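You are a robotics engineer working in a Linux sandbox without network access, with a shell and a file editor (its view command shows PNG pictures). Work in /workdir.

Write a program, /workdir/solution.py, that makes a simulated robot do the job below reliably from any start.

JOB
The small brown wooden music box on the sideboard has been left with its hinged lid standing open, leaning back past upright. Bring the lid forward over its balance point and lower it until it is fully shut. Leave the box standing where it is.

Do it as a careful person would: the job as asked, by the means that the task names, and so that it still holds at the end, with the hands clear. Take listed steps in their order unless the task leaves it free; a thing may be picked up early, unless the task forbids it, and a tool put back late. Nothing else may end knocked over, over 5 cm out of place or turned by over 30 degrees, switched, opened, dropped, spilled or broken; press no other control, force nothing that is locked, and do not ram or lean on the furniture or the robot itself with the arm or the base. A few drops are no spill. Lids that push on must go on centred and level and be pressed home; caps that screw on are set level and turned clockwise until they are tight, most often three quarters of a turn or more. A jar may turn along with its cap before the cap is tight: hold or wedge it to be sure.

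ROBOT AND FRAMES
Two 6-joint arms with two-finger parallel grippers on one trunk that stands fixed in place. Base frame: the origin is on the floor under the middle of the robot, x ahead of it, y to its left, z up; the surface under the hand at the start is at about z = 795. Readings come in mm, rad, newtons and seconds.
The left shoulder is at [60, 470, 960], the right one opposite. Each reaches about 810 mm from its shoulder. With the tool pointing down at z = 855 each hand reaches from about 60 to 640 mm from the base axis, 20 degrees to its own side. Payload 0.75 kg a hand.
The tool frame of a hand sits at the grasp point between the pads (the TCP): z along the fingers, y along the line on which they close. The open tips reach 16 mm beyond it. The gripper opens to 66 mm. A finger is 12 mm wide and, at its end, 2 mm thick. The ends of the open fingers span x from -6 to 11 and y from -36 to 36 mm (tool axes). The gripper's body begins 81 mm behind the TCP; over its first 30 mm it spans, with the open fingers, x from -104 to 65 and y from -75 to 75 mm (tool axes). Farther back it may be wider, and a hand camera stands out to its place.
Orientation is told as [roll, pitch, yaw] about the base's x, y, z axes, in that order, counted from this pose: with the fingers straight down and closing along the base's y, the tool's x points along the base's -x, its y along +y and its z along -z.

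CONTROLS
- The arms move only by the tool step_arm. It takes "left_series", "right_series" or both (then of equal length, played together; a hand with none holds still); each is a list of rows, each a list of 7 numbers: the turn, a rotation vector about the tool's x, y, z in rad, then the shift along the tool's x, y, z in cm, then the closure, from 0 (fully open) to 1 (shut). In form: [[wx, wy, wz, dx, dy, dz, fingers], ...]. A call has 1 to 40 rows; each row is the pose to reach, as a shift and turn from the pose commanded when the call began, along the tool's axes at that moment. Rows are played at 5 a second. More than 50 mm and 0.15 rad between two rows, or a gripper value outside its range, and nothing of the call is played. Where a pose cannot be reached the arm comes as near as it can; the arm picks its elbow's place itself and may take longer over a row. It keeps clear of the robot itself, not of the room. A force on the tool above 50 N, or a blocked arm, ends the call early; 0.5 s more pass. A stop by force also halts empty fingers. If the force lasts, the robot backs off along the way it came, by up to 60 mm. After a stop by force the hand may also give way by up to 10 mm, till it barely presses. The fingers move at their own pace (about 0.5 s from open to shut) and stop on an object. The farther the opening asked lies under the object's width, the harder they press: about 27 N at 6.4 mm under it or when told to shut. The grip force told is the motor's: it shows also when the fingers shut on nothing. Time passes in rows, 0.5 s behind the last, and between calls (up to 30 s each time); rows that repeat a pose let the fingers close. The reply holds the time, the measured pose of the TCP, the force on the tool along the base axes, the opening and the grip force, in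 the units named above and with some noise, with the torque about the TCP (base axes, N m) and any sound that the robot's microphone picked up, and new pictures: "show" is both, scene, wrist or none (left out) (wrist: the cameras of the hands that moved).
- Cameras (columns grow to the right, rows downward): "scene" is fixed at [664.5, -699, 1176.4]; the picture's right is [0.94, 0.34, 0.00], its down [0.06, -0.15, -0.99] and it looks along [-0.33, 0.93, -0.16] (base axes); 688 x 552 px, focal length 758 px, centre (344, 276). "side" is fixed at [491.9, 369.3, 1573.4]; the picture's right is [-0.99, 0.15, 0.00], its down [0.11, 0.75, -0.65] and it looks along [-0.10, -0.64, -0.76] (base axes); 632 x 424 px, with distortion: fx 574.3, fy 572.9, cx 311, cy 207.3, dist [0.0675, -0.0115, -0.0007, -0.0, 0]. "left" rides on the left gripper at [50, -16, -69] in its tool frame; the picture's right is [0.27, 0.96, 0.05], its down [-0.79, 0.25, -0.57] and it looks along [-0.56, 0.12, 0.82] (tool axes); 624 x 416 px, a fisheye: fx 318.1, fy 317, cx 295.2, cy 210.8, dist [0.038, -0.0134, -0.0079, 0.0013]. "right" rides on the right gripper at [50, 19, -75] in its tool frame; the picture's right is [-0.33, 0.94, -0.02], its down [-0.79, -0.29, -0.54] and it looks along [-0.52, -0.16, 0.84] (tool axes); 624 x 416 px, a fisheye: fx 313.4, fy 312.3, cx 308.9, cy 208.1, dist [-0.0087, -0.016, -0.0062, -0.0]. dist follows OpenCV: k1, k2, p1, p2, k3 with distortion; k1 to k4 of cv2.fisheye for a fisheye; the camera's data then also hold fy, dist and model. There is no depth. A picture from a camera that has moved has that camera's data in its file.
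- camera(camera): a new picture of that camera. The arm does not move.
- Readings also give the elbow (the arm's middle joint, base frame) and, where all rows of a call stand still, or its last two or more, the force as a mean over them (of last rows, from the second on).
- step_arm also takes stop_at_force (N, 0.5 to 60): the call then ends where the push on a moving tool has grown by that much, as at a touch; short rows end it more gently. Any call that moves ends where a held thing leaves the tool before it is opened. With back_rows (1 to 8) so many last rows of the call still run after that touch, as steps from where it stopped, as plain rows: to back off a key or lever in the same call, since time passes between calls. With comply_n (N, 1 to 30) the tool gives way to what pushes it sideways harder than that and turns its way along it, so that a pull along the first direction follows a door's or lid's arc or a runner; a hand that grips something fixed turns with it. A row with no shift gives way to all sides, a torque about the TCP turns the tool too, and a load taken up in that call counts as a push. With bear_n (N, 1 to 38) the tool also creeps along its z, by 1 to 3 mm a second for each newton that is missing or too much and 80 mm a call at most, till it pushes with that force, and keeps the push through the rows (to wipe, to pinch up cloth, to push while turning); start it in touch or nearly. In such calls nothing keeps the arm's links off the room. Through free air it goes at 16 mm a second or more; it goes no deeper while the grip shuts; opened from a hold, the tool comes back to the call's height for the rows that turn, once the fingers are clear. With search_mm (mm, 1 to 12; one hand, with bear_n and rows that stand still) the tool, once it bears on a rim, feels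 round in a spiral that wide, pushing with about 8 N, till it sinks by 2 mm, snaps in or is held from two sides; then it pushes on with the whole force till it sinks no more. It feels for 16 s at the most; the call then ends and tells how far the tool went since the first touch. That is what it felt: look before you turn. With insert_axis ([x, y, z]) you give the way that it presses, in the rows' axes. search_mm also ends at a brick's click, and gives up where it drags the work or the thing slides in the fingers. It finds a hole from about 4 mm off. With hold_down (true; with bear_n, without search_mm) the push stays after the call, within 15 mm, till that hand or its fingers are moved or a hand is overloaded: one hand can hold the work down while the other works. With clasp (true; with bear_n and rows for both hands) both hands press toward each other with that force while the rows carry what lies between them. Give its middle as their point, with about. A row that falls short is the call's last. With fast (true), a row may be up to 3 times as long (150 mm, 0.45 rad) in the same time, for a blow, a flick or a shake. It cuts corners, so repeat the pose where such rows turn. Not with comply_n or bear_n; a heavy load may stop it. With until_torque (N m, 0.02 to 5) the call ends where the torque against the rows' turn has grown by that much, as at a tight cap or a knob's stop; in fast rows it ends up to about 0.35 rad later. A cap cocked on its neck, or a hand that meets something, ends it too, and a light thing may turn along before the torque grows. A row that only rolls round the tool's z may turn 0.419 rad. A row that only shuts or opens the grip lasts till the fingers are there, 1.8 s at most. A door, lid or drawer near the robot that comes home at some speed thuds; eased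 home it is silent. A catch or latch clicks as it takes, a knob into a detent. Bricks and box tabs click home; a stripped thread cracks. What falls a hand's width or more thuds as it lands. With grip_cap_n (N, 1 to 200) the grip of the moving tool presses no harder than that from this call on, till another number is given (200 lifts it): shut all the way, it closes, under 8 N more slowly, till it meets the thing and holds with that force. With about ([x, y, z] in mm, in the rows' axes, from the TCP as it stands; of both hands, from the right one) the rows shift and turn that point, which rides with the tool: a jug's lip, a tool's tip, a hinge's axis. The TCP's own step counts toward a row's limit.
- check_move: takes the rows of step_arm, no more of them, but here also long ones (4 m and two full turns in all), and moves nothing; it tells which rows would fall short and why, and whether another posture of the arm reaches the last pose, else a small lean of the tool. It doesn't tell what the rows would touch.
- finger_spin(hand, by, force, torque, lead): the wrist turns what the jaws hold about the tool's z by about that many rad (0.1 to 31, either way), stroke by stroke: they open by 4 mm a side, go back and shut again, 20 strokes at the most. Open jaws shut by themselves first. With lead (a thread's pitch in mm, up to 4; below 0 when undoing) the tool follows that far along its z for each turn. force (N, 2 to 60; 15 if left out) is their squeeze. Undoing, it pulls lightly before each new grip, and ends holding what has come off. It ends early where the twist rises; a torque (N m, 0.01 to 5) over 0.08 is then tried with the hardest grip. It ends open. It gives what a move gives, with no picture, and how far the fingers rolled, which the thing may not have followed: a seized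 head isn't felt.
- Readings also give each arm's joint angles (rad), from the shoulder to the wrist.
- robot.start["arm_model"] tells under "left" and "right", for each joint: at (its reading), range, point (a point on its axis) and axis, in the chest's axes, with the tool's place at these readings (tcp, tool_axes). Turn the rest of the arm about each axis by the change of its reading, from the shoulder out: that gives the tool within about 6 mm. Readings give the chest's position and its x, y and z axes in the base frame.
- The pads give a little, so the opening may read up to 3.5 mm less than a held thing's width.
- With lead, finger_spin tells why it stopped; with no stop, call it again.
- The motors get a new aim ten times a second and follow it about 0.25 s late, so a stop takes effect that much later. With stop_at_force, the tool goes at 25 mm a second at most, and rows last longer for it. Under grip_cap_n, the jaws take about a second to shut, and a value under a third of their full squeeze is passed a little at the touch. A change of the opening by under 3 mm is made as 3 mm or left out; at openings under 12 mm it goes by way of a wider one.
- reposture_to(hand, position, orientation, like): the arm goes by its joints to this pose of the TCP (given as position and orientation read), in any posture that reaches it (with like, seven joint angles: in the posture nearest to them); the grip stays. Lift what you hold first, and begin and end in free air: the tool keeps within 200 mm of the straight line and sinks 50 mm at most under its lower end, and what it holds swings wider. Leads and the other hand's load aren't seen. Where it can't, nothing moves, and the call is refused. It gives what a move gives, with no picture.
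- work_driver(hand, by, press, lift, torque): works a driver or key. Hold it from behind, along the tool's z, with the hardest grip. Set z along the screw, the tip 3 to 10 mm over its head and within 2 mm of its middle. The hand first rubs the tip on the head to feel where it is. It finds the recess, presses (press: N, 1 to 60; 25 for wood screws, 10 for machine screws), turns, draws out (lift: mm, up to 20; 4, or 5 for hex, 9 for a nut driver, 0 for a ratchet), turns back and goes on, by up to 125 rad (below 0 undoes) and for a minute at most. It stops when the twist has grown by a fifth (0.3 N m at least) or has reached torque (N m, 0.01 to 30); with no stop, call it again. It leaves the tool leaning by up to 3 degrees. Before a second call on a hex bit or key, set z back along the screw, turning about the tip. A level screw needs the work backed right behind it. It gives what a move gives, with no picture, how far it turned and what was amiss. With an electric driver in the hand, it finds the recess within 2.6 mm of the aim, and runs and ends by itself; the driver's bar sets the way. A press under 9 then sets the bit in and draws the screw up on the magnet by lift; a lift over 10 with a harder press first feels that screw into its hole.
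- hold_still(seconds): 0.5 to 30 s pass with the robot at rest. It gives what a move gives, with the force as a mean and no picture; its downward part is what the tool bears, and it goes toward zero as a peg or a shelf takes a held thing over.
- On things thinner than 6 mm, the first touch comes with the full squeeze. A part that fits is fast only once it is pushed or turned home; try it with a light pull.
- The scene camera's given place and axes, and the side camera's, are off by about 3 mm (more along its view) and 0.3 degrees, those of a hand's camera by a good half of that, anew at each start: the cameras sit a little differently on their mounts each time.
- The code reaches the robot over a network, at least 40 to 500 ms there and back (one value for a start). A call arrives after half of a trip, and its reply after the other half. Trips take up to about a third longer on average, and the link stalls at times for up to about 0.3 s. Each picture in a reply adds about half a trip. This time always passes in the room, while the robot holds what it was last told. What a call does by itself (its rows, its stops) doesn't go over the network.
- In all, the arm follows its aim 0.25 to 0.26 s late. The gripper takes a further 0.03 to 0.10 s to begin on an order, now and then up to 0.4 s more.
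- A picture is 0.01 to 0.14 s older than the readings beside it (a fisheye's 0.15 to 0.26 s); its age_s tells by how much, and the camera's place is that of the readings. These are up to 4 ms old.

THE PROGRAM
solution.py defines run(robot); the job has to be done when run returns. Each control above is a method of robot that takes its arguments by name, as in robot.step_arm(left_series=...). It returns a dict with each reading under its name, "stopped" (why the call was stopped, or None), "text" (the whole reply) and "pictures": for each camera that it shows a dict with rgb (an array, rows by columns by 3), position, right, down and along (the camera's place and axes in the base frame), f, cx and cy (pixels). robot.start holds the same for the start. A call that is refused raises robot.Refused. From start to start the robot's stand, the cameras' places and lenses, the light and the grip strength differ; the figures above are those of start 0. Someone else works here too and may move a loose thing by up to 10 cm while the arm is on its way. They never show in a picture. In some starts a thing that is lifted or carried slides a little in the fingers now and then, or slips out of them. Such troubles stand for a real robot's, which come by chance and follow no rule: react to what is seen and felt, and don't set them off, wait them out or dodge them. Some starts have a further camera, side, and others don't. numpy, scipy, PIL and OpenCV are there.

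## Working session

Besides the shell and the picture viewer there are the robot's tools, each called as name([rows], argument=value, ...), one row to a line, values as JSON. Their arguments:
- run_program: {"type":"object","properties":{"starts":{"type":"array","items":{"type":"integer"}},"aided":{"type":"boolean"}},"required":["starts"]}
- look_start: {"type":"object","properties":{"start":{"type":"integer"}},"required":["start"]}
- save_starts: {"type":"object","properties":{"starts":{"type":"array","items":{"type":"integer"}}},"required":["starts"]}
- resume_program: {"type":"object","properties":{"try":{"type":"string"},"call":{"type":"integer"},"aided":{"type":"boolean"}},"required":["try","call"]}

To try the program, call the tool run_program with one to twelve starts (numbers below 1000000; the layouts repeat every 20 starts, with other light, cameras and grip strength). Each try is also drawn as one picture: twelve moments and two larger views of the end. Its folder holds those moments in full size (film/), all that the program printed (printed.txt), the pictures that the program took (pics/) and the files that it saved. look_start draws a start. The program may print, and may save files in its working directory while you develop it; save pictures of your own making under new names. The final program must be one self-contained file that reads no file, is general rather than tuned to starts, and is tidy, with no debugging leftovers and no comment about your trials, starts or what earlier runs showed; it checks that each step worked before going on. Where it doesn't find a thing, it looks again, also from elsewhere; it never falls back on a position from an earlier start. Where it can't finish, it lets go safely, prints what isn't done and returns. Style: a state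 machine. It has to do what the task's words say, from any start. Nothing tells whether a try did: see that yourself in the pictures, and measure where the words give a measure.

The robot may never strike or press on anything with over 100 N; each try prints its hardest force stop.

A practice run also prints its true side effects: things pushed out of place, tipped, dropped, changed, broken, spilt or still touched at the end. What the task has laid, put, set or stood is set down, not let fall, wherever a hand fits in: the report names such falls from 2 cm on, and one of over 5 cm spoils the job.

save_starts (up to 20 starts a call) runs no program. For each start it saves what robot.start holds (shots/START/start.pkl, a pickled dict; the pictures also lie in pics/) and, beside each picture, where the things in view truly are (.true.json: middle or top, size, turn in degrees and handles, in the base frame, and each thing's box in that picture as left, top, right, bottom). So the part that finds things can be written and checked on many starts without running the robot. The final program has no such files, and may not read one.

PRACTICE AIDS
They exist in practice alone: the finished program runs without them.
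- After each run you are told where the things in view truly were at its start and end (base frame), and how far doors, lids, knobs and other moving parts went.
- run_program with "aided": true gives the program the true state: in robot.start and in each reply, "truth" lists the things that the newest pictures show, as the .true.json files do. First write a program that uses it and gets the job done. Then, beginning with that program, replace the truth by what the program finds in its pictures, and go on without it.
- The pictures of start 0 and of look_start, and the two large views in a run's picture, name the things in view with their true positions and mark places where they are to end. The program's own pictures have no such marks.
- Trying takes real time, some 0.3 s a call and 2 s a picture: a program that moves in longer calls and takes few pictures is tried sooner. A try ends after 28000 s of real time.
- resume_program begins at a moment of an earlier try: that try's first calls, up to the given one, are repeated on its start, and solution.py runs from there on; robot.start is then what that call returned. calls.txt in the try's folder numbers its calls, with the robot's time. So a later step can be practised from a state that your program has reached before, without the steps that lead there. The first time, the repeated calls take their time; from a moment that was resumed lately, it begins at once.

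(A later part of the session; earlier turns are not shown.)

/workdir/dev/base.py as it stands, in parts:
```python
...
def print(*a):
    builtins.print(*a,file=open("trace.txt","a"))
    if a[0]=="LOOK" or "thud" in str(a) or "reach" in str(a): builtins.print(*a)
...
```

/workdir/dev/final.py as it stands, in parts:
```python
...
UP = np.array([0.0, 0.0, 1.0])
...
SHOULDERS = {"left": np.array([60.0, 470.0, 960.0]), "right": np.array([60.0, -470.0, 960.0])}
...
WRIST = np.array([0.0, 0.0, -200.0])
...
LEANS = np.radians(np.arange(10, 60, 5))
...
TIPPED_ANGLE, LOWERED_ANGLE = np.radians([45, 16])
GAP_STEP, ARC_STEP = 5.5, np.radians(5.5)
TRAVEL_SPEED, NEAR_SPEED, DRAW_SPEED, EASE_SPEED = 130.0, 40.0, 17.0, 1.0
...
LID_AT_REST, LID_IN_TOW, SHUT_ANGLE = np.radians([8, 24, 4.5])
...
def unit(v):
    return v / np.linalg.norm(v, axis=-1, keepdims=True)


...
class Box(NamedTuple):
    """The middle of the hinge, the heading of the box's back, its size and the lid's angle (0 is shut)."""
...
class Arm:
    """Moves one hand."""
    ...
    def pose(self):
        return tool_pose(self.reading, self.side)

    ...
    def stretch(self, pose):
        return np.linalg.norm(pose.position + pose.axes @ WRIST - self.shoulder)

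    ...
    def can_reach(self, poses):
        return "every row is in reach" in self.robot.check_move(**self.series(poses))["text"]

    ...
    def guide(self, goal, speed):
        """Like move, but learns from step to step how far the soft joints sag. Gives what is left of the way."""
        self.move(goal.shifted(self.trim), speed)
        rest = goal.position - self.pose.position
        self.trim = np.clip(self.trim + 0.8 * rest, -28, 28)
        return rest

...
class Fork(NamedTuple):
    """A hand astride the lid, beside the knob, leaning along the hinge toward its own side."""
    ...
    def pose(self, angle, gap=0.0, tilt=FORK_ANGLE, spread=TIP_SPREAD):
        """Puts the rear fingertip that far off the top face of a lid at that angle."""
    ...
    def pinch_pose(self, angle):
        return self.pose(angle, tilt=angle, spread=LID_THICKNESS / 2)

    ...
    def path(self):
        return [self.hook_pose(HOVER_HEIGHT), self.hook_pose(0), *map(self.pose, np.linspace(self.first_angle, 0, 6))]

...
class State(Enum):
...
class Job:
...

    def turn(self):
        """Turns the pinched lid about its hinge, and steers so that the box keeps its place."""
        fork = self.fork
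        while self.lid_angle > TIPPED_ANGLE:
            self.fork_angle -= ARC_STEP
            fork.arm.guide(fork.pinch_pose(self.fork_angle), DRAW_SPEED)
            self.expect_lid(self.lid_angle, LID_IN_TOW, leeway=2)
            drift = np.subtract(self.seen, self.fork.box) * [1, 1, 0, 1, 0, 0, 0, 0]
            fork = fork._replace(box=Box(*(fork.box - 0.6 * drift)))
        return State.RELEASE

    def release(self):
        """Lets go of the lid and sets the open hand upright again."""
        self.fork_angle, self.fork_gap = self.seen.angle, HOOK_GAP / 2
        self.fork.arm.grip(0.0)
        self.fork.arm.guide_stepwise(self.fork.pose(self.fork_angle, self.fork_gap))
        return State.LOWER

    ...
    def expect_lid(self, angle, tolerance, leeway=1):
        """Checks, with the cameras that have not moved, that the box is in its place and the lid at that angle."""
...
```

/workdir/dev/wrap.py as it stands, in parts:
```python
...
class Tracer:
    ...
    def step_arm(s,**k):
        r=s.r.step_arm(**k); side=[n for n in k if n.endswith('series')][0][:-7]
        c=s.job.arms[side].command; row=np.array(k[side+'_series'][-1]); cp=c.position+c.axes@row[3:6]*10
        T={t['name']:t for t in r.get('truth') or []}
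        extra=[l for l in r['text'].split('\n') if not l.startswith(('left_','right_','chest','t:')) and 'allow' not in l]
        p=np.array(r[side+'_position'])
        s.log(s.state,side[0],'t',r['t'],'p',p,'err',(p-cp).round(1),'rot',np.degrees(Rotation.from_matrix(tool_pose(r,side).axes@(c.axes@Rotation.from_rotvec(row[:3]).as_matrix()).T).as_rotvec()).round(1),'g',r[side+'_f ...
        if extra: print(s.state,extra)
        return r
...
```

View /workdir/runs/016_start313/film.png

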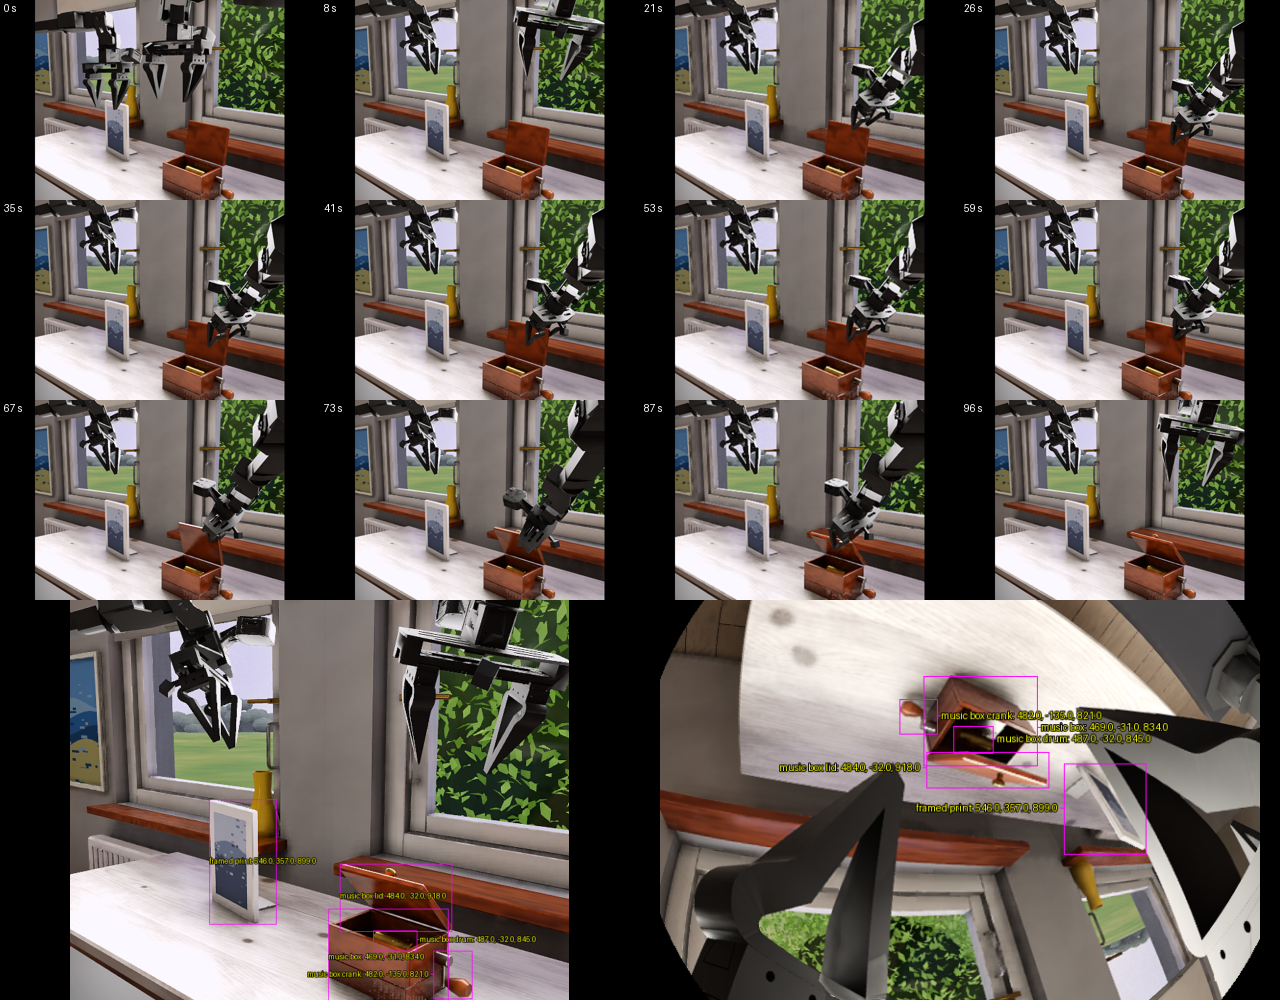

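```bash
cd /workdir && python - <<'EOF'
s=open('dev/final.py').read()
def rep(a,b):
    global s
    assert s.count(a)==1,(s.count(a),a)
    s=s.replace(a,b)
a=s.index('    def turn(self):'); b=s.index('    def release(self):')
s=s[:a]+'''    def turn(self):
        """Turns the pinched lid about its hinge as far as the wrist allows, steering the box to keep its place."""
        fork, arm = self.fork, self.fork.arm
        while self.lid_angle > TIPPED_ANGLE and arm.can_reach([fork.pinch_pose(self.fork_angle - 1.5 * ARC_STEP)]):
            self.fork_angle -= ARC_STEP
            arm.trim[2] = 0.0  # the lid now sets the hand's height
            arm.guide(fork.pinch_pose(self.fork_angle), DRAW_SPEED)
            self.expect_lid(self.lid_angle, LID_IN_TOW, leeway=2)
            drift = np.subtract(self.seen, self.fork.box) * [1, 1, 0, 1, 0, 0, 0, 0]
            fork = fork._replace(box=Box(*(fork.box - 0.6 * drift)))
        return State.RELEASE

'''+s[b:]
open('dev/final.py','w').write(s)
w=open('dev/wrap.py').read()
w=w.replace("'g',r[side+'_finger_gap'],","'g',r[side+'_finger_gap'],'q',np.degrees(r[side+'_joint angles'][3:]).round(),")
open('dev/wrap.py','w').write(w)
EOF
(cat dev/final.py dev/wrap.py; echo "DROP=()"; echo "MAX_SETBACKS=1"; echo "TIPPED_ANGLE=np.radians(64)") > solution.py
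```

```text
(no output)
```

run_program(starts=[313], aided=true)

```text
start 313: the program ran to its end; ended at 98 s after 109 calls; force stops 0; side effects: none; picture: runs/017_start313/film.png
truly, at the start (base frame, mm): music box lid middle [527.0, -33.0, 928.0], turned to 100.0 degrees (shut 0.0, open 100.0); music box drum middle [482.0, -30.0, 845.0], turned to -0.0 degrees (shut 0.0, open 360.0); music box middle [463.0, -29.0, 834.0], turned -94.0 degrees; music box crank middle [475.0, -133.0, 821.0], turned to -0.0 degrees (shut 0.0, open 360.0); framed print middle [546.0, 357.0, 899.0], turned -100.0 degrees
truly, at the end (base frame, mm): music box lid middle [479.0, -33.0, 927.0], turned to 64.9 degrees (shut 0.0, open 100.0); music box crank middle [446.0, -132.0, 821.0], turned to -0.0 degrees (shut 0.0, open 360.0); music box drum middle [466.0, -31.0, 845.0], turned to -0.0 degrees (shut 0.0, open 360.0); framed print middle [546.0, 357.0, 899.0], turned -100.0 degrees; music box middle [449.0, -27.0, 834.0], turned -101.0 degrees
truly, parts that move: music box lid turns from 0 (shut) to 100 (open) degrees: 100 at the start, 64.9 to 100 on the way, 64.9 at the end; music box drum turns from 0 (shut) to 360 (open) degrees: -0 at the start, -0 to -0 on the way, -0 at the end; music box crank turns from 0 (shut) to 360 (open) degrees: -0 at the start, -0 to -0 on the way, -0 at the end
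The box is at [474. -29. 872.], its lid at 100 degrees.
right lean 35.0 cams 4
The box slides along, so the lid is taken between the fingers.
LOWER: the box has moved
Not done: the lid could not be seen to be shut.
```

```bash
cd /workdir && sed -n 26,200p runs/017_start313/trace.txt | cut -c1-200
```

```text
tip r t 39.8 p [496.9 -81.7 952.8] err [  3.7  -3.  -19. ] rot [-0.8  1.6 -0.2] g 65.9 q [ 70.  30.  57. -66.] F [21.9, 11.3, -0.8] lid 99.4 [462.0, -29.0, 834.0] -94.0 []
TRACK [-1.  -1.5 -0.8] [-0.8 99.2] {'scene': 0.57, 'left': 0.87, 'side': 0.56}
tip r t 42.6 p [492.1 -80.6 954.5] err [  5.1  -4.  -18.9] rot [-0.9  1.7 -0.4] g 65.9 q [ 71.  30.  56. -65.] F [22.0, 10.5, -2.0] lid 96.8 [462.0, -29.0, 834.0] -95.0 []
TRACK [-1.  -1.6 -1.7] [-0.8 96.7] {'scene': 0.57, 'left': 0.9, 'side': 0.54}
tip r t 45.6 p [483.8 -79.7 957.2] err [  5.3  -4.8 -18. ] rot [-0.9  1.5 -0.4] g 65.9 q [ 73.  29.  56. -65.] F [22.5, 10.2, -0.5] lid 95.1 [458.0, -30.0, 834.0] -97.0 []
TRACK [-5.4 -4.1 -2.1] [-3.1 94.8] {'scene': 0.56, 'left': 0.91, 'side': 0.53}
pinch r t 48.4 p [483.3 -76.5 969.1] err [-1.2 -1.4 -6.8] rot [-0.3  0.7  0.2] g 65.9 q [ 71.  30.  58. -65.] F [-10.9, -7.3, -5.2] lid 94.4 [457.0, -30.0, 834.0] -97.0 []
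pinch r t 50.1 p [492.4 -77.3 970.3] err [-3.1  0.5  2.6] rot [ 0.2 -0.3  0.2] g 65.9 q [ 69.  30.  59. -65.] F [-17.1, -10.4, -3.0] lid 94.4 [457.0, -30.0, 834.0] -97.0 []
pinch r t 51.8 p [502.5 -78.9 960.3] err [-1.6  1.1  1.2] rot [0.3 0.1 0.1] g 65.9 q [ 66.  31.  60. -65.] F [-19.1, -10.2, -3.3] lid 94.4 [457.0, -30.0, 834.0] -97.0 []
pinch r t 53.1 p [507.2 -79.4 961.1] err [-2.2  1.7  2. ] rot [ 0.1 -0.   0.1] g 65.9 q [ 64.  31.  62. -65.] F [-18.5, -11.8, -3.6] lid 94.4 [457.0, -30.0, 834.0] -97.0 []
pinch r t 56.3 p [508.6 -80.9 961. ] err [-0.8  0.2  1.9] rot [ 0.2  0.4 -0.3] g 10.7 q [ 63.  32.  62. -65.] F [-11.7, -7.0, -0.3] lid 93.5 [457.0, -30.0, 834.0] -97.0 []
check ['right_series'] every row is in reach
turn r t 57.8 p [503.8 -79.8 961.5] err [2.6 1.3 1.5] rot [ 1.   0.9 -1. ] g 10.9 q [ 70.  31.  55. -67.] F [16.3, 7.9, 8.4] lid 90.4 [458.0, -30.0, 834.0] -97.0 []
TRACK [-5.7 -4.5 -2.3] [-3. 91.] {'scene': 0.61, 'left': 0.86, 'side': 0.41}
check ['right_series'] every row is in reach
turn r t 60.7 p [497.3 -78.7 962.3] err [ 3.3 -0.4  3.2] rot [ 1.1  1.1 -1.4] g 11.1 q [ 76.  30.  49. -70.] F [13.2, 5.9, 9.7] lid 86.2 [458.0, -30.0, 834.0] -97.0 []
TRACK [-5.6 -4.3 -2.7] [-2.6 88. ] {'scene': 0.62, 'left': 0.85, 'side': 0.52}
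check ['right_series'] every row is in reach
turn r t 63.7 p [492.  -74.3 962. ] err [2.9 0.5 4.7] rot [ 1.1  0.8 -1.1] g 11.1 q [ 80.  29.  42. -74.] F [12.1, 5.4, 9.2] lid 80.7 [460.0, -28.0, 834.0] -95.0 []
TRACK [-3.5 -0.6 -2.8] [-0.9 82.6] {'scene': 0.59, 'left': 0.8, 'side': 0.57}
check ['right_series'] every row is in reach
turn r t 66.7 p [483.8 -73.1 961.4] err [0.2 1.9 6.6] rot [ 1.2  0.6 -0.7] g 11.1 q [ 86.  29.  35. -77.] F [10.8, 5.5, 9.7] lid 75.0 [460.0, -27.0, 834.0] -95.0 []
TRACK [-3.1  0.3 -0.2] [-1.  76.9] {'scene': 0.55, 'left': 0.86, 'side': 0.54}
check ['right_series'] every row is in reach
turn r t 69.4 p [479.  -72.  958.9] err [-1.4  4.9  7.4] rot [ 1.4  0.8 -0.5] g 10.7 q [ 91.  29.  28. -81.] F [7.8, 7.5, 9.0] lid 68.5 [464.0, -28.0, 834.0] -93.0 []
TRACK [1.3 1.5 0.1] [ 0.8 69.2] {'scene': 0.53, 'left': 0.85, 'side': 0.45}
release r t 72.6 p [479.6 -75.2 956.2] err [-0.8  1.7  4.7] rot [0.5 0.  0.3] g 65.9 q [ 91.  29.  27. -83.] F [-1.0, 1.3, 2.9] lid 68.1 [464.0, -28.0, 834.0] -93.0 []
release r t 73.7 p [474.3 -77.8 955.1] err [-2.6  0.3  2.8] rot [ 0.2 -0.2  0.1] g 65.9 q [ 89.  29.  33. -78.] F [-14.0, -8.9, -1.6] lid 68.1 [464.0, -28.0, 834.0] -93.0 []
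release r t 74.8 p [472.3 -75.6 958.1] err [-2.4  0.6  2.5] rot [ 0.2 -0.   0.2] g 65.9 q [ 85.  28.  40. -74.] F [-13.7, -9.0, -1.2] lid 68.1 [464.0, -28.0, 834.0] -93.0 []
release r t 75.8 p [469.1 -76.9 960. ] err [-2.2  0.1  2.8] rot [0.3 0.  0.3] g 65.9 q [ 82.  30.  46. -70.] F [-14.5, -9.7, -1.7] lid 68.1 [464.0, -28.0, 834.0] -93.0 []
release r t 76.9 p [465.3 -77.  959.8] err [-2.4  0.8  1.9] rot [ 0.2 -0.2  0.2] g 65.9 q [ 80.  31.  51. -67.] F [-15.4, -9.3, -2.5] lid 68.1 [464.0, -28.0, 834.0] -93.0 []
lower r t 78.2 p [463.3 -78.3 954.8] err [ 0.6 -0.5 -1.9] rot [ 0.   0.3 -0. ] g 65.9 q [ 80.  31.  51. -67.] F [7.2, 5.1, 3.0] lid 68.1 [464.0, -28.0, 834.0] -93.0 []
TRACK [1.7 1.4 0.5] [ 0.7 68.4] {'scene': 0.55, 'left': 0.85, 'side': 0.5}
lower r t 81.0 p [460.6 -79.  949.6] err [ 5.4 -2.4 -8.3] rot [-0.2  0.4 -0.5] g 65.9 q [ 82.  31.  50. -67.] F [18.5, 10.1, 1.1] lid 67.1 [464.0, -28.0, 834.0] -93.0 []
TRACK [1.6 1.  0.2] [ 0.6 67.7] {'scene': 0.54, 'left': 0.88, 'side': 0.5}
lower r t 84.1 p [452.2 -77.5 949.8] err [  6.   -2.8 -12.1] rot [-0.5  0.9 -0.6] g 65.9 q [ 83.  30.  50. -66.] F [18.2, 10.1, -0.2] lid 66.2 [459.0, -28.0, 834.0] -96.0 []
TRACK [-3.6 -0.9 -0.2] [-1.9 67.1] {'scene': 0.53, 'left': 0.89, 'side': 0.45}
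lower r t 87.0 p [443.8 -76.4 951.4] err [  5.8  -2.9 -12.5] rot [-0.6  1.  -0.5] g 65.9 q [ 85.  30.  49. -65.] F [19.0, 9.9, -0.6] lid 65.8 [454.0, -27.0, 834.0] -98.0 []
TRACK [-8.9 -2.7  0. ] [-4.6 66.5] {'scene': 0.5, 'left': 0.89, 'side': 0.42}
lower r t 89.9 p [437.  -75.9 951.7] err [  5.8  -3.  -10.5] rot [-0.5  0.7 -0.5] g 65.9 q [ 86.  30.  48. -65.] F [17.3, 9.1, 0.2] lid 65.1 [450.0, -27.0, 834.0] -100.0 []
TRACK [-13.   -4.    0.1] [-6.6 65.9] {'scene': 0.48, 'left': 0.88, 'side': 0.37}
give_up r t 93.7 p [433.1 -72.8 994.4] err [  1.3  -0.5 -19.8] rot [-0.9  1.6 -0.3] g 65.9 q [ 80.  27.  55. -59.] F [-0.1, -0.3, -8.2] lid 64.9 [449.0, -27.0, 834.0] -101.0 []
give_up r t 95.1 p [ 520.   -80.1 1015.6] err [-1.8  1.   1.4] rot [ 0.2 -0.  -0. ] g 65.9 q [ 55.  28.  67. -61.] F [-20.4, -11.0, -5.9] lid 64.9 [449.0, -27.0, 834.0] -101.0 []
give_up r t 98.2 p [ 315.4 -201.2 1152.6] err [ 2.5  0.7 -5.8] rot [-0.4  0.6  0.1] g 65.9 q [85.  6. 84. -6.] F [10.4, 7.0, 5.4] lid 64.9 [449.0, -27.0, 834.0] -101.0 []
```

```bash
cd /workdir && cat > dev/treach.py <<'EOF'
import sys,glob,pickle,json
sys.path.insert(0,'dev')
from final import *
class R: pass
def bend(arm,pose):
    w=pose.position+pose.axes@WRIST-arm.shoulder; d=min(np.linalg.norm(w),605); u=unit(w); v=unit(UP-u*u[2])
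    a=np.arccos((300**2+d*d-306**2)/(2*300*d))
    return np.degrees(np.arccos((np.cos(a)*u-np.sin(a)*v)@pose.axes[:,2]))
boxes=[]
for d in sorted(glob.glob('shots/*'),key=lambda p:int(p.split('/')[-1]))[:20]:
    r=R(); r.start=pickle.load(open(d+'/start.pkl','rb'))
    T={}
    for f in glob.glob(d+'/pics/*.true.json'):
        j=json.load(open(f)); j=j if isinstance(j,list) else j.get('things',j)
        T.update({t['name']:t for t in j})
    lid,box=T['music box lid'],T['music box']
    b=Box(*lid['pivot'],np.radians(box['yaw']+90),*box['size'],np.radians(lid['now'])); boxes.append(b)
    arms=[Arm(r,s) for s in SHOULDERS]
    f=min((Fork(a,b,l) for a,l in product(arms,LEANS)),key=lambda f:f.effort)
    A=np.radians([90,70,60,55,50,45,40,35])
    print(d,np.round(b[:3]),round(np.degrees(b.heading)),f.arm.side,round(np.degrees(f.lean)),round(max(f.arm.stretch(f.pinch_pose(a)) for a in A[:-1])),[round(bend(f.arm,f.pinch_pose(a))) for a in A])
rng=np.random.default_rng(0); out=[]
for k in range(300):
    b=boxes[k%20]; b=b._replace(x=b.x+rng.uniform(-60,40),y=b.y+rng.uniform(-80,80),heading=rng.uniform(-1,1))
    f=min((Fork(a,b,l) for a,l in product(arms,LEANS)),key=lambda f:f.effort)
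    lim=next((a for a in range(95,30,-1) if bend(f.arm,f.pinch_pose(np.radians(a)))<7 or f.arm.stretch(f.pinch_pose(np.radians(a)))>598),30)
    out.append(lim)
print(sorted(out)[::-1][:50])
EOF
python dev/treach.py
sed -i 's|self.fork_angle, self.fork_gap = self.seen.angle, HOOK_GAP / 2|self.fork_angle, self.fork_gap = self.seen.angle, HOOK_GAP|' dev/final.py
(cat dev/final.py dev/wrap.py; echo "DROP=()"; echo "MAX_SETBACKS=1") > solution.py
```

```text
shots/0 [553. -61. 877.] -21 right 30 548 [60, 38, 30, 28, 27, 28, 31, 34]
shots/1 [527.  45. 800.] -20 right 35 558 [46, 27, 23, 23, 25, 28, 32, 36]
shots/2 [477. -39. 892.] -58 right 20 597 [65, 78, 86, 89, 93, 96, 100, 104]
shots/3 [546. -60. 894.] -55 right 25 576 [61, 68, 72, 75, 78, 80, 83, 85]
shots/4 [485. -39. 801.] -28 right 10 550 [68, 59, 58, 59, 60, 62, 65, 67]
shots/5 [500.  52. 792.] 38 left 10 547 [65, 63, 65, 66, 69, 71, 74, 77]
shots/6 [533. -31. 857.] -41 right 25 542 [56, 54, 56, 58, 60, 62, 65, 67]
shots/7 [486. -48. 785.] -17 right 10 548 [66, 49, 45, 45, 46, 48, 51, 54]
shots/8 [531.  81. 855.] 47 left 15 549 [67, 68, 70, 72, 74, 77, 79, 81]
shots/9 [517. -55. 869.] -25 right 20 548 [66, 51, 47, 47, 47, 48, 50, 53]
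shots/10 [488.   8. 861.] -8 right 30 552 [61, 36, 25, 22, 20, 21, 25, 29]
shots/11 [531.  37. 890.] 32 left 30 535 [54, 44, 43, 43, 44, 46, 49, 51]
shots/12 [499.  -7. 810.] -4 right 25 559 [63, 34, 22, 18, 17, 19, 23, 29]
shots/13 [513. -32. 875.] -4 right 35 549 [64, 35, 21, 14, 7, 5, 11, 18]
shots/14 [542.  62. 867.] -19 right 50 550 [39, 19, 9, 7, 9, 13, 18, 23]
shots/15 [488. -21. 803.] 26 left 20 558 [59, 50, 49, 50, 52, 54, 56, 59]
shots/16 [530. 171. 901.] 48 left 10 533 [77, 73, 74, 75, 76, 78, 79, 82]
shots/17 [572. -45. 892.] -20 right 40 549 [55, 31, 20, 16, 14, 15, 18, 23]
shots/18 [505. 162. 881.] 54 left 10 518 [71, 73, 76, 78, 81, 83, 86, 88]
shots/19 [487. -53. 781.] -33 right 10 536 [62, 57, 58, 60, 62, 64, 67, 70]
[95, 95, 95, 95, 95, 95, 95, 65, 60, 56, 56, 56, 53, 52, 52, 52, 52, 52, 51, 51, 51, 48, 47, 47, 47, 46, 46, 45, 45, 42, 41, 40, 40, 38, 37, 36, 36, 36, 36, 35, 35, 35, 35, 34, 33, 33, 33, 32, 31, 31]
```

run_program(starts=[313], aided=true)

```text
start 313: the program ran to its end; ended at 182 s after 167 calls; force stops 0; side effects: none; picture: runs/018_start313/film.png
truly, at the start (base frame, mm): music box lid middle [527.0, -33.0, 928.0], turned to 100.0 degrees (shut 0.0, open 100.0); music box drum middle [482.0, -30.0, 845.0], turned to -0.0 degrees (shut 0.0, open 360.0); music box middle [463.0, -29.0, 834.0], turned -94.0 degrees; music box crank middle [475.0, -133.0, 821.0], turned to -0.0 degrees (shut 0.0, open 360.0); framed print middle [546.0, 357.0, 899.0], turned -100.0 degrees
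truly, at the end (base frame, mm): music box lid middle [459.0, -34.0, 880.0], turned to -0.0 degrees (shut 0.0, open 100.0); music box crank middle [470.0, -139.0, 821.0], turned to -0.1 degrees (shut 0.0, open 360.0); framed print middle [546.0, 357.0, 899.0], turned -100.0 degrees; music box middle [464.0, -35.0, 834.0], turned -97.0 degrees
truly, parts that move: music box lid turns from 0 (shut) to 100 (open) degrees: 100 at the start, -0 to 100 on the way, -0 at the end; music box drum turns from 0 (shut) to 360 (open) degrees: -0 at the start, -0 to -0 on the way, -0 at the end; music box crank turns from 0 (shut) to 360 (open) degrees: -0 at the start, -0.1 to -0 on the way, -0.1 at the end; east sideboard drawer slides from 0 (shut) to 297 (open) mm: 0 at the start, 0 to 0 on the way, 0 at the end
The box is at [473. -30. 872.], its lid at 100 degrees.
right lean 35.0 cams 4
The box slides along, so the lid is taken between the fingers.
Done: the lid is shut.
```

```bash
cd /workdir && sed -n 45,200p runs/018_start313/trace.txt | cut -c1-200
```

```text
turn r t 64.9 p [491.4 -75.7 961.1] err [ 3.2 -0.9  3.5] rot [ 1.1  0.9 -1.2] g 11.1 q [ 80.  29.  43. -74.] F [12.4, 6.4, 9.0] lid 80.8 [459.0, -28.0, 834.0] -95.0 []
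TRACK [-4.5 -1.  -2.7] [-1.2 82.8] {'scene': 0.6, 'left': 0.8, 'side': 0.56}
check ['right_series'] every row is in reach
turn r t 67.7 p [485.3 -72.8 960.3] err [1.3 1.6 5.2] rot [ 1.1  0.8 -0.7] g 11.1 q [ 85.  28.  36. -77.] F [10.2, 5.6, 9.3] lid 75.2 [461.0, -27.0, 834.0] -94.0 []
TRACK [-2.7  1.3 -0.2] [-0.5 77.2] {'scene': 0.55, 'left': 0.86, 'side': 0.54}
check ['right_series'] every row is in reach
turn r t 70.6 p [477.6 -72.2 958.7] err [-2.1  5.2  6.8] rot [ 1.5  0.7 -0.4] g 11.1 q [ 91.  29.  28. -81.] F [7.0, 6.9, 9.1] lid 70.4 [461.0, -27.0, 834.0] -94.0 []
TRACK [-3.   1.4 -0.6] [-0.5 72.1] {'scene': 0.53, 'left': 0.87, 'side': 0.47}
check ['right_series'] every row is in reach
turn r t 73.5 p [474.6 -73.9 954.8] err [-2.8  7.9  6.8] rot [1.3 0.4 0. ] g 10.7 q [ 96.  30.  20. -86.] F [8.3, 9.9, 8.5] lid 62.6 [467.0, -30.0, 834.0] -92.0 []
TRACK [5.4 0.  0.2] [ 1.4 62.8] {'scene': 0.54, 'left': 0.85, 'side': 0.53}
check ['right_series'] every row is in reach
turn r t 76.7 p [466.9 -77.  950.2] err [-0.5  7.   6.9] rot [ 0.9 -0.1  0.6] g 10.5 q [102.  31.  11. -89.] F [9.6, 9.1, 5.5] lid 54.9 [471.0, -34.0, 834.0] -93.0 []
TRACK [ 8.8 -5.   0.1] [ 1.1 55.3] {'scene': 0.52, 'left': 0.87, 'side': 0.52}
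check ['right_series'] right hand would fall short: row 1 (row 1: the arm can't take that pose from this posture; short by 8.0 mm and 0.052 rad; another posture of the arm reaches the last pose)
release r t 80.0 p [466.6 -81.8 944.9] err [-0.8  2.2  1.6] rot [0.5 0.1 0.3] g 65.9 q [103.  32.  10. -90.] F [4.4, 3.7, 2.6] lid 54.8 [471.0, -34.0, 834.0] -93.0 []
release r t 81.1 p [463.2 -82.9 948.4] err [-2.8  1.2  1.6] rot [0.1 0.  0.3] g 65.9 q [ 99.  28.  19. -82.] F [-12.1, -7.3, -0.3] lid 54.8 [471.0, -34.0, 834.0] -93.0 []
release r t 82.4 p [463.1 -78.7 954.8] err [-3.1  0.8  1.2] rot [ 0.4 -0.   0.4] g 65.9 q [ 94.  27.  27. -77.] F [-13.2, -9.5, -0.6] lid 54.8 [471.0, -34.0, 834.0] -93.0 []
release r t 83.4 p [462.7 -77.8 960.3] err [-2.6  0.6  2.2] rot [ 0.2 -0.1  0.3] g 65.9 q [ 89.  27.  36. -72.] F [-12.7, -10.1, -1.4] lid 54.8 [471.0, -34.0, 834.0] -93.0 []
release r t 84.5 p [460.9 -77.9 963.1] err [-2.8  0.1  2.1] rot [ 0.2 -0.2  0.1] g 65.9 q [ 85.  29.  44. -69.] F [-14.2, -9.2, -2.6] lid 54.8 [471.0, -34.0, 834.0] -93.0 []
release r t 85.6 p [460.3 -78.  966.1] err [-2.1 -0.4  1.6] rot [ 0.3 -0.1  0.5] g 65.9 q [ 80.  31.  52. -67.] F [-15.4, -9.5, -3.2] lid 54.8 [471.0, -34.0, 834.0] -93.0 []
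lower r t 86.9 p [458.9 -77.6 963.4] err [ 1.5 -0.7  1.6] rot [0.2 0.1 0.3] g 65.9 q [ 81.  31.  51. -67.] F [6.0, 4.0, 5.1] lid 54.8 [471.0, -34.0, 834.0] -93.0 []
TRACK [ 8.7 -5.   0.2] [ 1.2 55.3] {'scene': 0.53, 'left': 0.87, 'side': 0.58}
lower r t 89.7 p [451.7 -77.8 951.2] err [ 1.9 -1.5 -7.5] rot [-0.2  0.9  0.1] g 65.9 q [ 83.  31.  50. -67.] F [13.0, 8.2, 2.7] lid 54.8 [471.0, -34.0, 834.0] -93.0 []
TRACK [ 8.7 -4.9  0.2] [ 1.2 55.3] {'scene': 0.53, 'left': 0.85, 'side': 0.58}
lower r t 92.4 p [449.6 -78.  950.9] err [  5.2  -2.8 -12.1] rot [-0.5  1.   0. ] g 65.9 q [ 83.  31.  50. -66.] F [17.7, 11.0, 0.7] lid 54.3 [470.0, -34.0, 834.0] -94.0 []
TRACK [ 7.8 -5.7  0.3] [ 0.7 54.7] {'scene': 0.54, 'left': 0.86, 'side': 0.56}
lower r t 95.2 p [442.1 -77.  952.5] err [  5.   -3.2 -12.4] rot [-0.6  1.1 -0.1] g 65.9 q [ 85.  31.  49. -65.] F [18.3, 10.6, 0.0] lid 53.9 [466.0, -34.0, 834.0] -96.0 []
TRACK [ 3.7 -7.7  0.4] [-1.5 54.2] {'scene': 0.54, 'left': 0.86, 'side': 0.51}
lower r t 98.0 p [437.4 -76.5 952.5] err [  5.2  -3.6 -10.6] rot [-0.5  0.9 -0.2] g 65.9 q [ 86.  31.  48. -65.] F [18.5, 10.0, 0.7] lid 52.5 [464.0, -35.0, 834.0] -97.0 []
TRACK [ 1.5 -9.1  0.4] [-2.6 52.9] {'scene': 0.52, 'left': 0.87, 'side': 0.48}
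lower r t 100.7 p [434.  -75.8 950.4] err [ 5.8 -3.5 -8.9] rot [-0.4  0.8 -0.3] g 65.9 q [ 87.  31.  47. -65.] F [17.1, 10.0, 0.9] lid 49.3 [464.0, -35.0, 834.0] -97.0 []
TRACK [ 1.  -9.4 -1.5] [-2.5 50.4] {'scene': 0.55, 'left': 0.87, 'side': 0.47}
lower r t 103.7 p [426.8 -73.9 945.5] err [ 5.3 -2.  -8.4] rot [-0.5  0.7 -0.3] g 65.9 q [ 89.  31.  46. -65.] F [16.7, 9.8, 1.8] lid 42.1 [464.0, -35.0, 834.0] -97.0 []
TRACK [ 1.6 -8.8  2.1] [-2.4 41.8] {'scene': 0.63, 'left': 0.85, 'side': 0.46}
lower r t 106.4 p [420.6 -74.1 941. ] err [ 4.6 -1.4 -7.9] rot [-0.4  0.7 -0.1] g 65.9 q [ 91.  32.  45. -66.] F [16.3, 9.8, 1.3] lid 36.1 [464.0, -35.0, 834.0] -97.0 []
TRACK [ 1.4 -8.9  1.8] [-2.1 36. ] {'scene': 0.65, 'left': 0.89, 'side': 0.47}
lower r t 109.2 p [415.  -74.1 934.7] err [ 3.7 -1.  -8.8] rot [-0.4  0.7 -0.1] g 65.9 q [ 92.  32.  43. -67.] F [16.2, 10.0, 0.5] lid 29.7 [464.0, -35.0, 834.0] -97.0 []
TRACK [ 1.4 -8.9  2.2] [-2.3 29.6] {'scene': 0.61, 'left': 0.91, 'side': 0.44}
lower r t 112.0 p [411.6 -74.  930.7] err [ 4.3 -0.7 -8. ] rot [-0.4  0.7 -0.1] g 65.9 q [ 93.  33.  42. -67.] F [15.3, 11.3, 0.5] lid 25.5 [464.0, -35.0, 834.0] -97.0 []
TRACK [ 1.2 -9.   2.5] [-2.5 25.1] {'scene': 0.6, 'left': 0.93, 'side': 0.45}
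lower r t 114.7 p [407.  -74.1 925.1] err [ 4.3 -0.8 -7.3] rot [-0.4  0.7 -0. ] g 65.9 q [ 95.  33.  41. -68.] F [13.9, 9.3, 1.3] lid 19.9 [464.0, -35.0, 834.0] -97.0 []
TRACK [ 1.2 -9.5  2.3] [-2.9 20.1] {'scene': 0.57, 'left': 0.96, 'side': 0.44}
lower r t 117.5 p [403.1 -73.8 919.2] err [ 4.3 -0.7 -6.3] rot [-0.2  0.6 -0.1] g 65.9 q [ 96.  34.  40. -69.] F [14.9, 9.6, 0.5] lid 14.7 [464.0, -35.0, 834.0] -97.0 []
TRACK [ 1.  -9.1  2.3] [-3. 15.] {'scene': 0.57, 'left': 0.91, 'side': 0.33}
ease r t 122.9 p [401.2 -74.1 916.4] err [ 2.5 -0.9 -6.1] rot [-0.2  0.6  0. ] g 65.9 q [ 97.  35.  39. -69.] F [9.3, 6.3, -1.6] lid 12.2 [464.0, -35.0, 834.0] -97.0 []
ease r t 126.7 p [400.9 -74.  915.7] err [ 2.4 -0.6 -3.8] rot [-0.2  0.5  0.1] g 65.9 q [ 97.  35.  39. -70.] F [12.1, 6.8, 0.9] lid 11.7 [464.0, -35.0, 834.0] -97.0 []
ease r t 130.6 p [400.5 -74.  914.6] err [ 2.1 -0.4 -2. ] rot [-0.   0.4  0.1] g 65.9 q [ 97.  35.  39. -70.] F [4.4, 2.0, 0.5] lid 10.7 [464.0, -35.0, 834.0] -97.0 []
ease r t 134.5 p [400.1 -74.3 913.4] err [ 1.9 -0.5 -0.2] rot [0.2 0.3 0.1] g 65.9 q [ 98.  36.  38. -71.] F [4.2, 1.7, 2.3] lid 9.8 [464.0, -35.0, 834.0] -97.0 []
ease r t 138.3 p [399.7 -73.7 912.5] err [1.7 0.2 1.9] rot [0.4 0.1 0.3] g 65.9 q [ 98.  36.  38. -71.] F [6.9, 5.3, 3.4] lid 9.4 [464.0, -35.0, 834.0] -97.0 []
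ease r t 142.2 p [399.8 -73.4 912.2] err [1.9 0.7 4.6] rot [ 0.4 -0.1  0.2] g 65.9 q [ 98.  36.  37. -71.] F [6.5, 2.7, 5.4] lid 9.2 [464.0, -35.0, 834.0] -97.0 []
ease r t 146.1 p [399.4 -73.3 910.8] err [1.7 1.  6.2] rot [ 0.7 -0.4  0.3] g 65.9 q [ 98.  37.  37. -72.] F [4.6, 3.9, 5.4] lid 8.2 [464.0, -35.0, 834.0] -97.0 []
ease r t 150.0 p [399.1 -73.4 910. ] err [1.5 1.1 8.4] rot [ 0.7 -0.4  0.3] g 65.9 q [ 99.  37.  36. -73.] F [4.8, 2.9, 7.0] lid 7.5 [464.0, -35.0, 834.0] -97.0 []
ease r t 153.8 p [398.8 -73.4 908. ] err [1.4 1.2 9.4] rot [ 1.  -0.5  0.4] g 65.9 q [ 99.  38.  36. -73.] F [-2.3, -1.9, 7.1] lid 6.1 [464.0, -35.0, 834.0] -97.0 []
ease r t 157.7 p [398.2 -73.3 904.7] err [0.9 1.5 9.1] rot [ 1.  -0.5  0.4] g 65.9 q [ 99.  38.  36. -74.] F [2.5, 2.3, 7.8] lid 3.5 [464.0, -35.0, 834.0] -97.0 []
ease r t 161.6 p [397.7 -73.3 901.9] err [0.6 1.7 9.3] rot [ 1.  -0.4  0.4] g 65.9 q [100.  39.  35. -74.] F [4.2, 3.4, 6.2] lid 1.3 [464.0, -35.0, 834.0] -97.0 []
ease r t 165.5 p [397.9 -73.3 900.2] err [ 0.9  1.9 10.6] rot [ 1.  -0.5  0.5] g 65.9 q [100.  39.  35. -75.] F [-5.0, -4.8, 8.9] lid -0.0 [464.0, -35.0, 834.0] -97.0 []
ease r t 169.3 p [398.4 -72.2 899.8] err [ 1.6  3.1 13.2] rot [ 1.4 -0.8  0.5] g 65.7 q [100.  40.  34. -76.] F [2.2, 0.8, 12.8] lid -0.0 [464.0, -35.0, 834.0] -97.0 []
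ease r t 173.2 p [398.7 -71.9 899.7] err [ 2.   3.6 16. ] rot [ 1.4 -0.9  0.4] g 65.7 q [100.  40.  34. -76.] F [0.7, -0.5, 11.9] lid -0.0 [464.0, -35.0, 834.0] -97.0 []
verify r t 175.5 p [398.8 -72.2 921.1] err [ -2.   -1.5 -17.2] rot [-1.   1.6  0.2] g 65.9 q [ 95.  33.  41. -67.] F [-0.1, 0.5, -9.4] lid -0.0 [464.0, -35.0, 834.0] -97.0 []
verify r t 177.6 p [ 519.6  -80.8 1015.7] err [-1.8  0.5  1.3] rot [0.4 0.2 0.5] g 65.9 q [ 55.  28.  68. -62.] F [-20.9, -11.9, -5.6] lid -0.0 [464.0, -35.0, 834.0] -97.0 []
verify r t 180.7 p [ 318.1 -202.2 1153. ] err [ 5.5 -0.1 -5.6] rot [-0.2  0.6 -0. ] g 65.9 q [85.  7. 84. -7.] F [8.3, 5.9, 3.3] lid -0.0 [464.0, -35.0, 834.0] -97.0 []
TRACK [ 0.4 -9.6  2.3] [-3.1  0.7] {'scene': 0.69, 'left': 0.66, 'side': 0.39}
```

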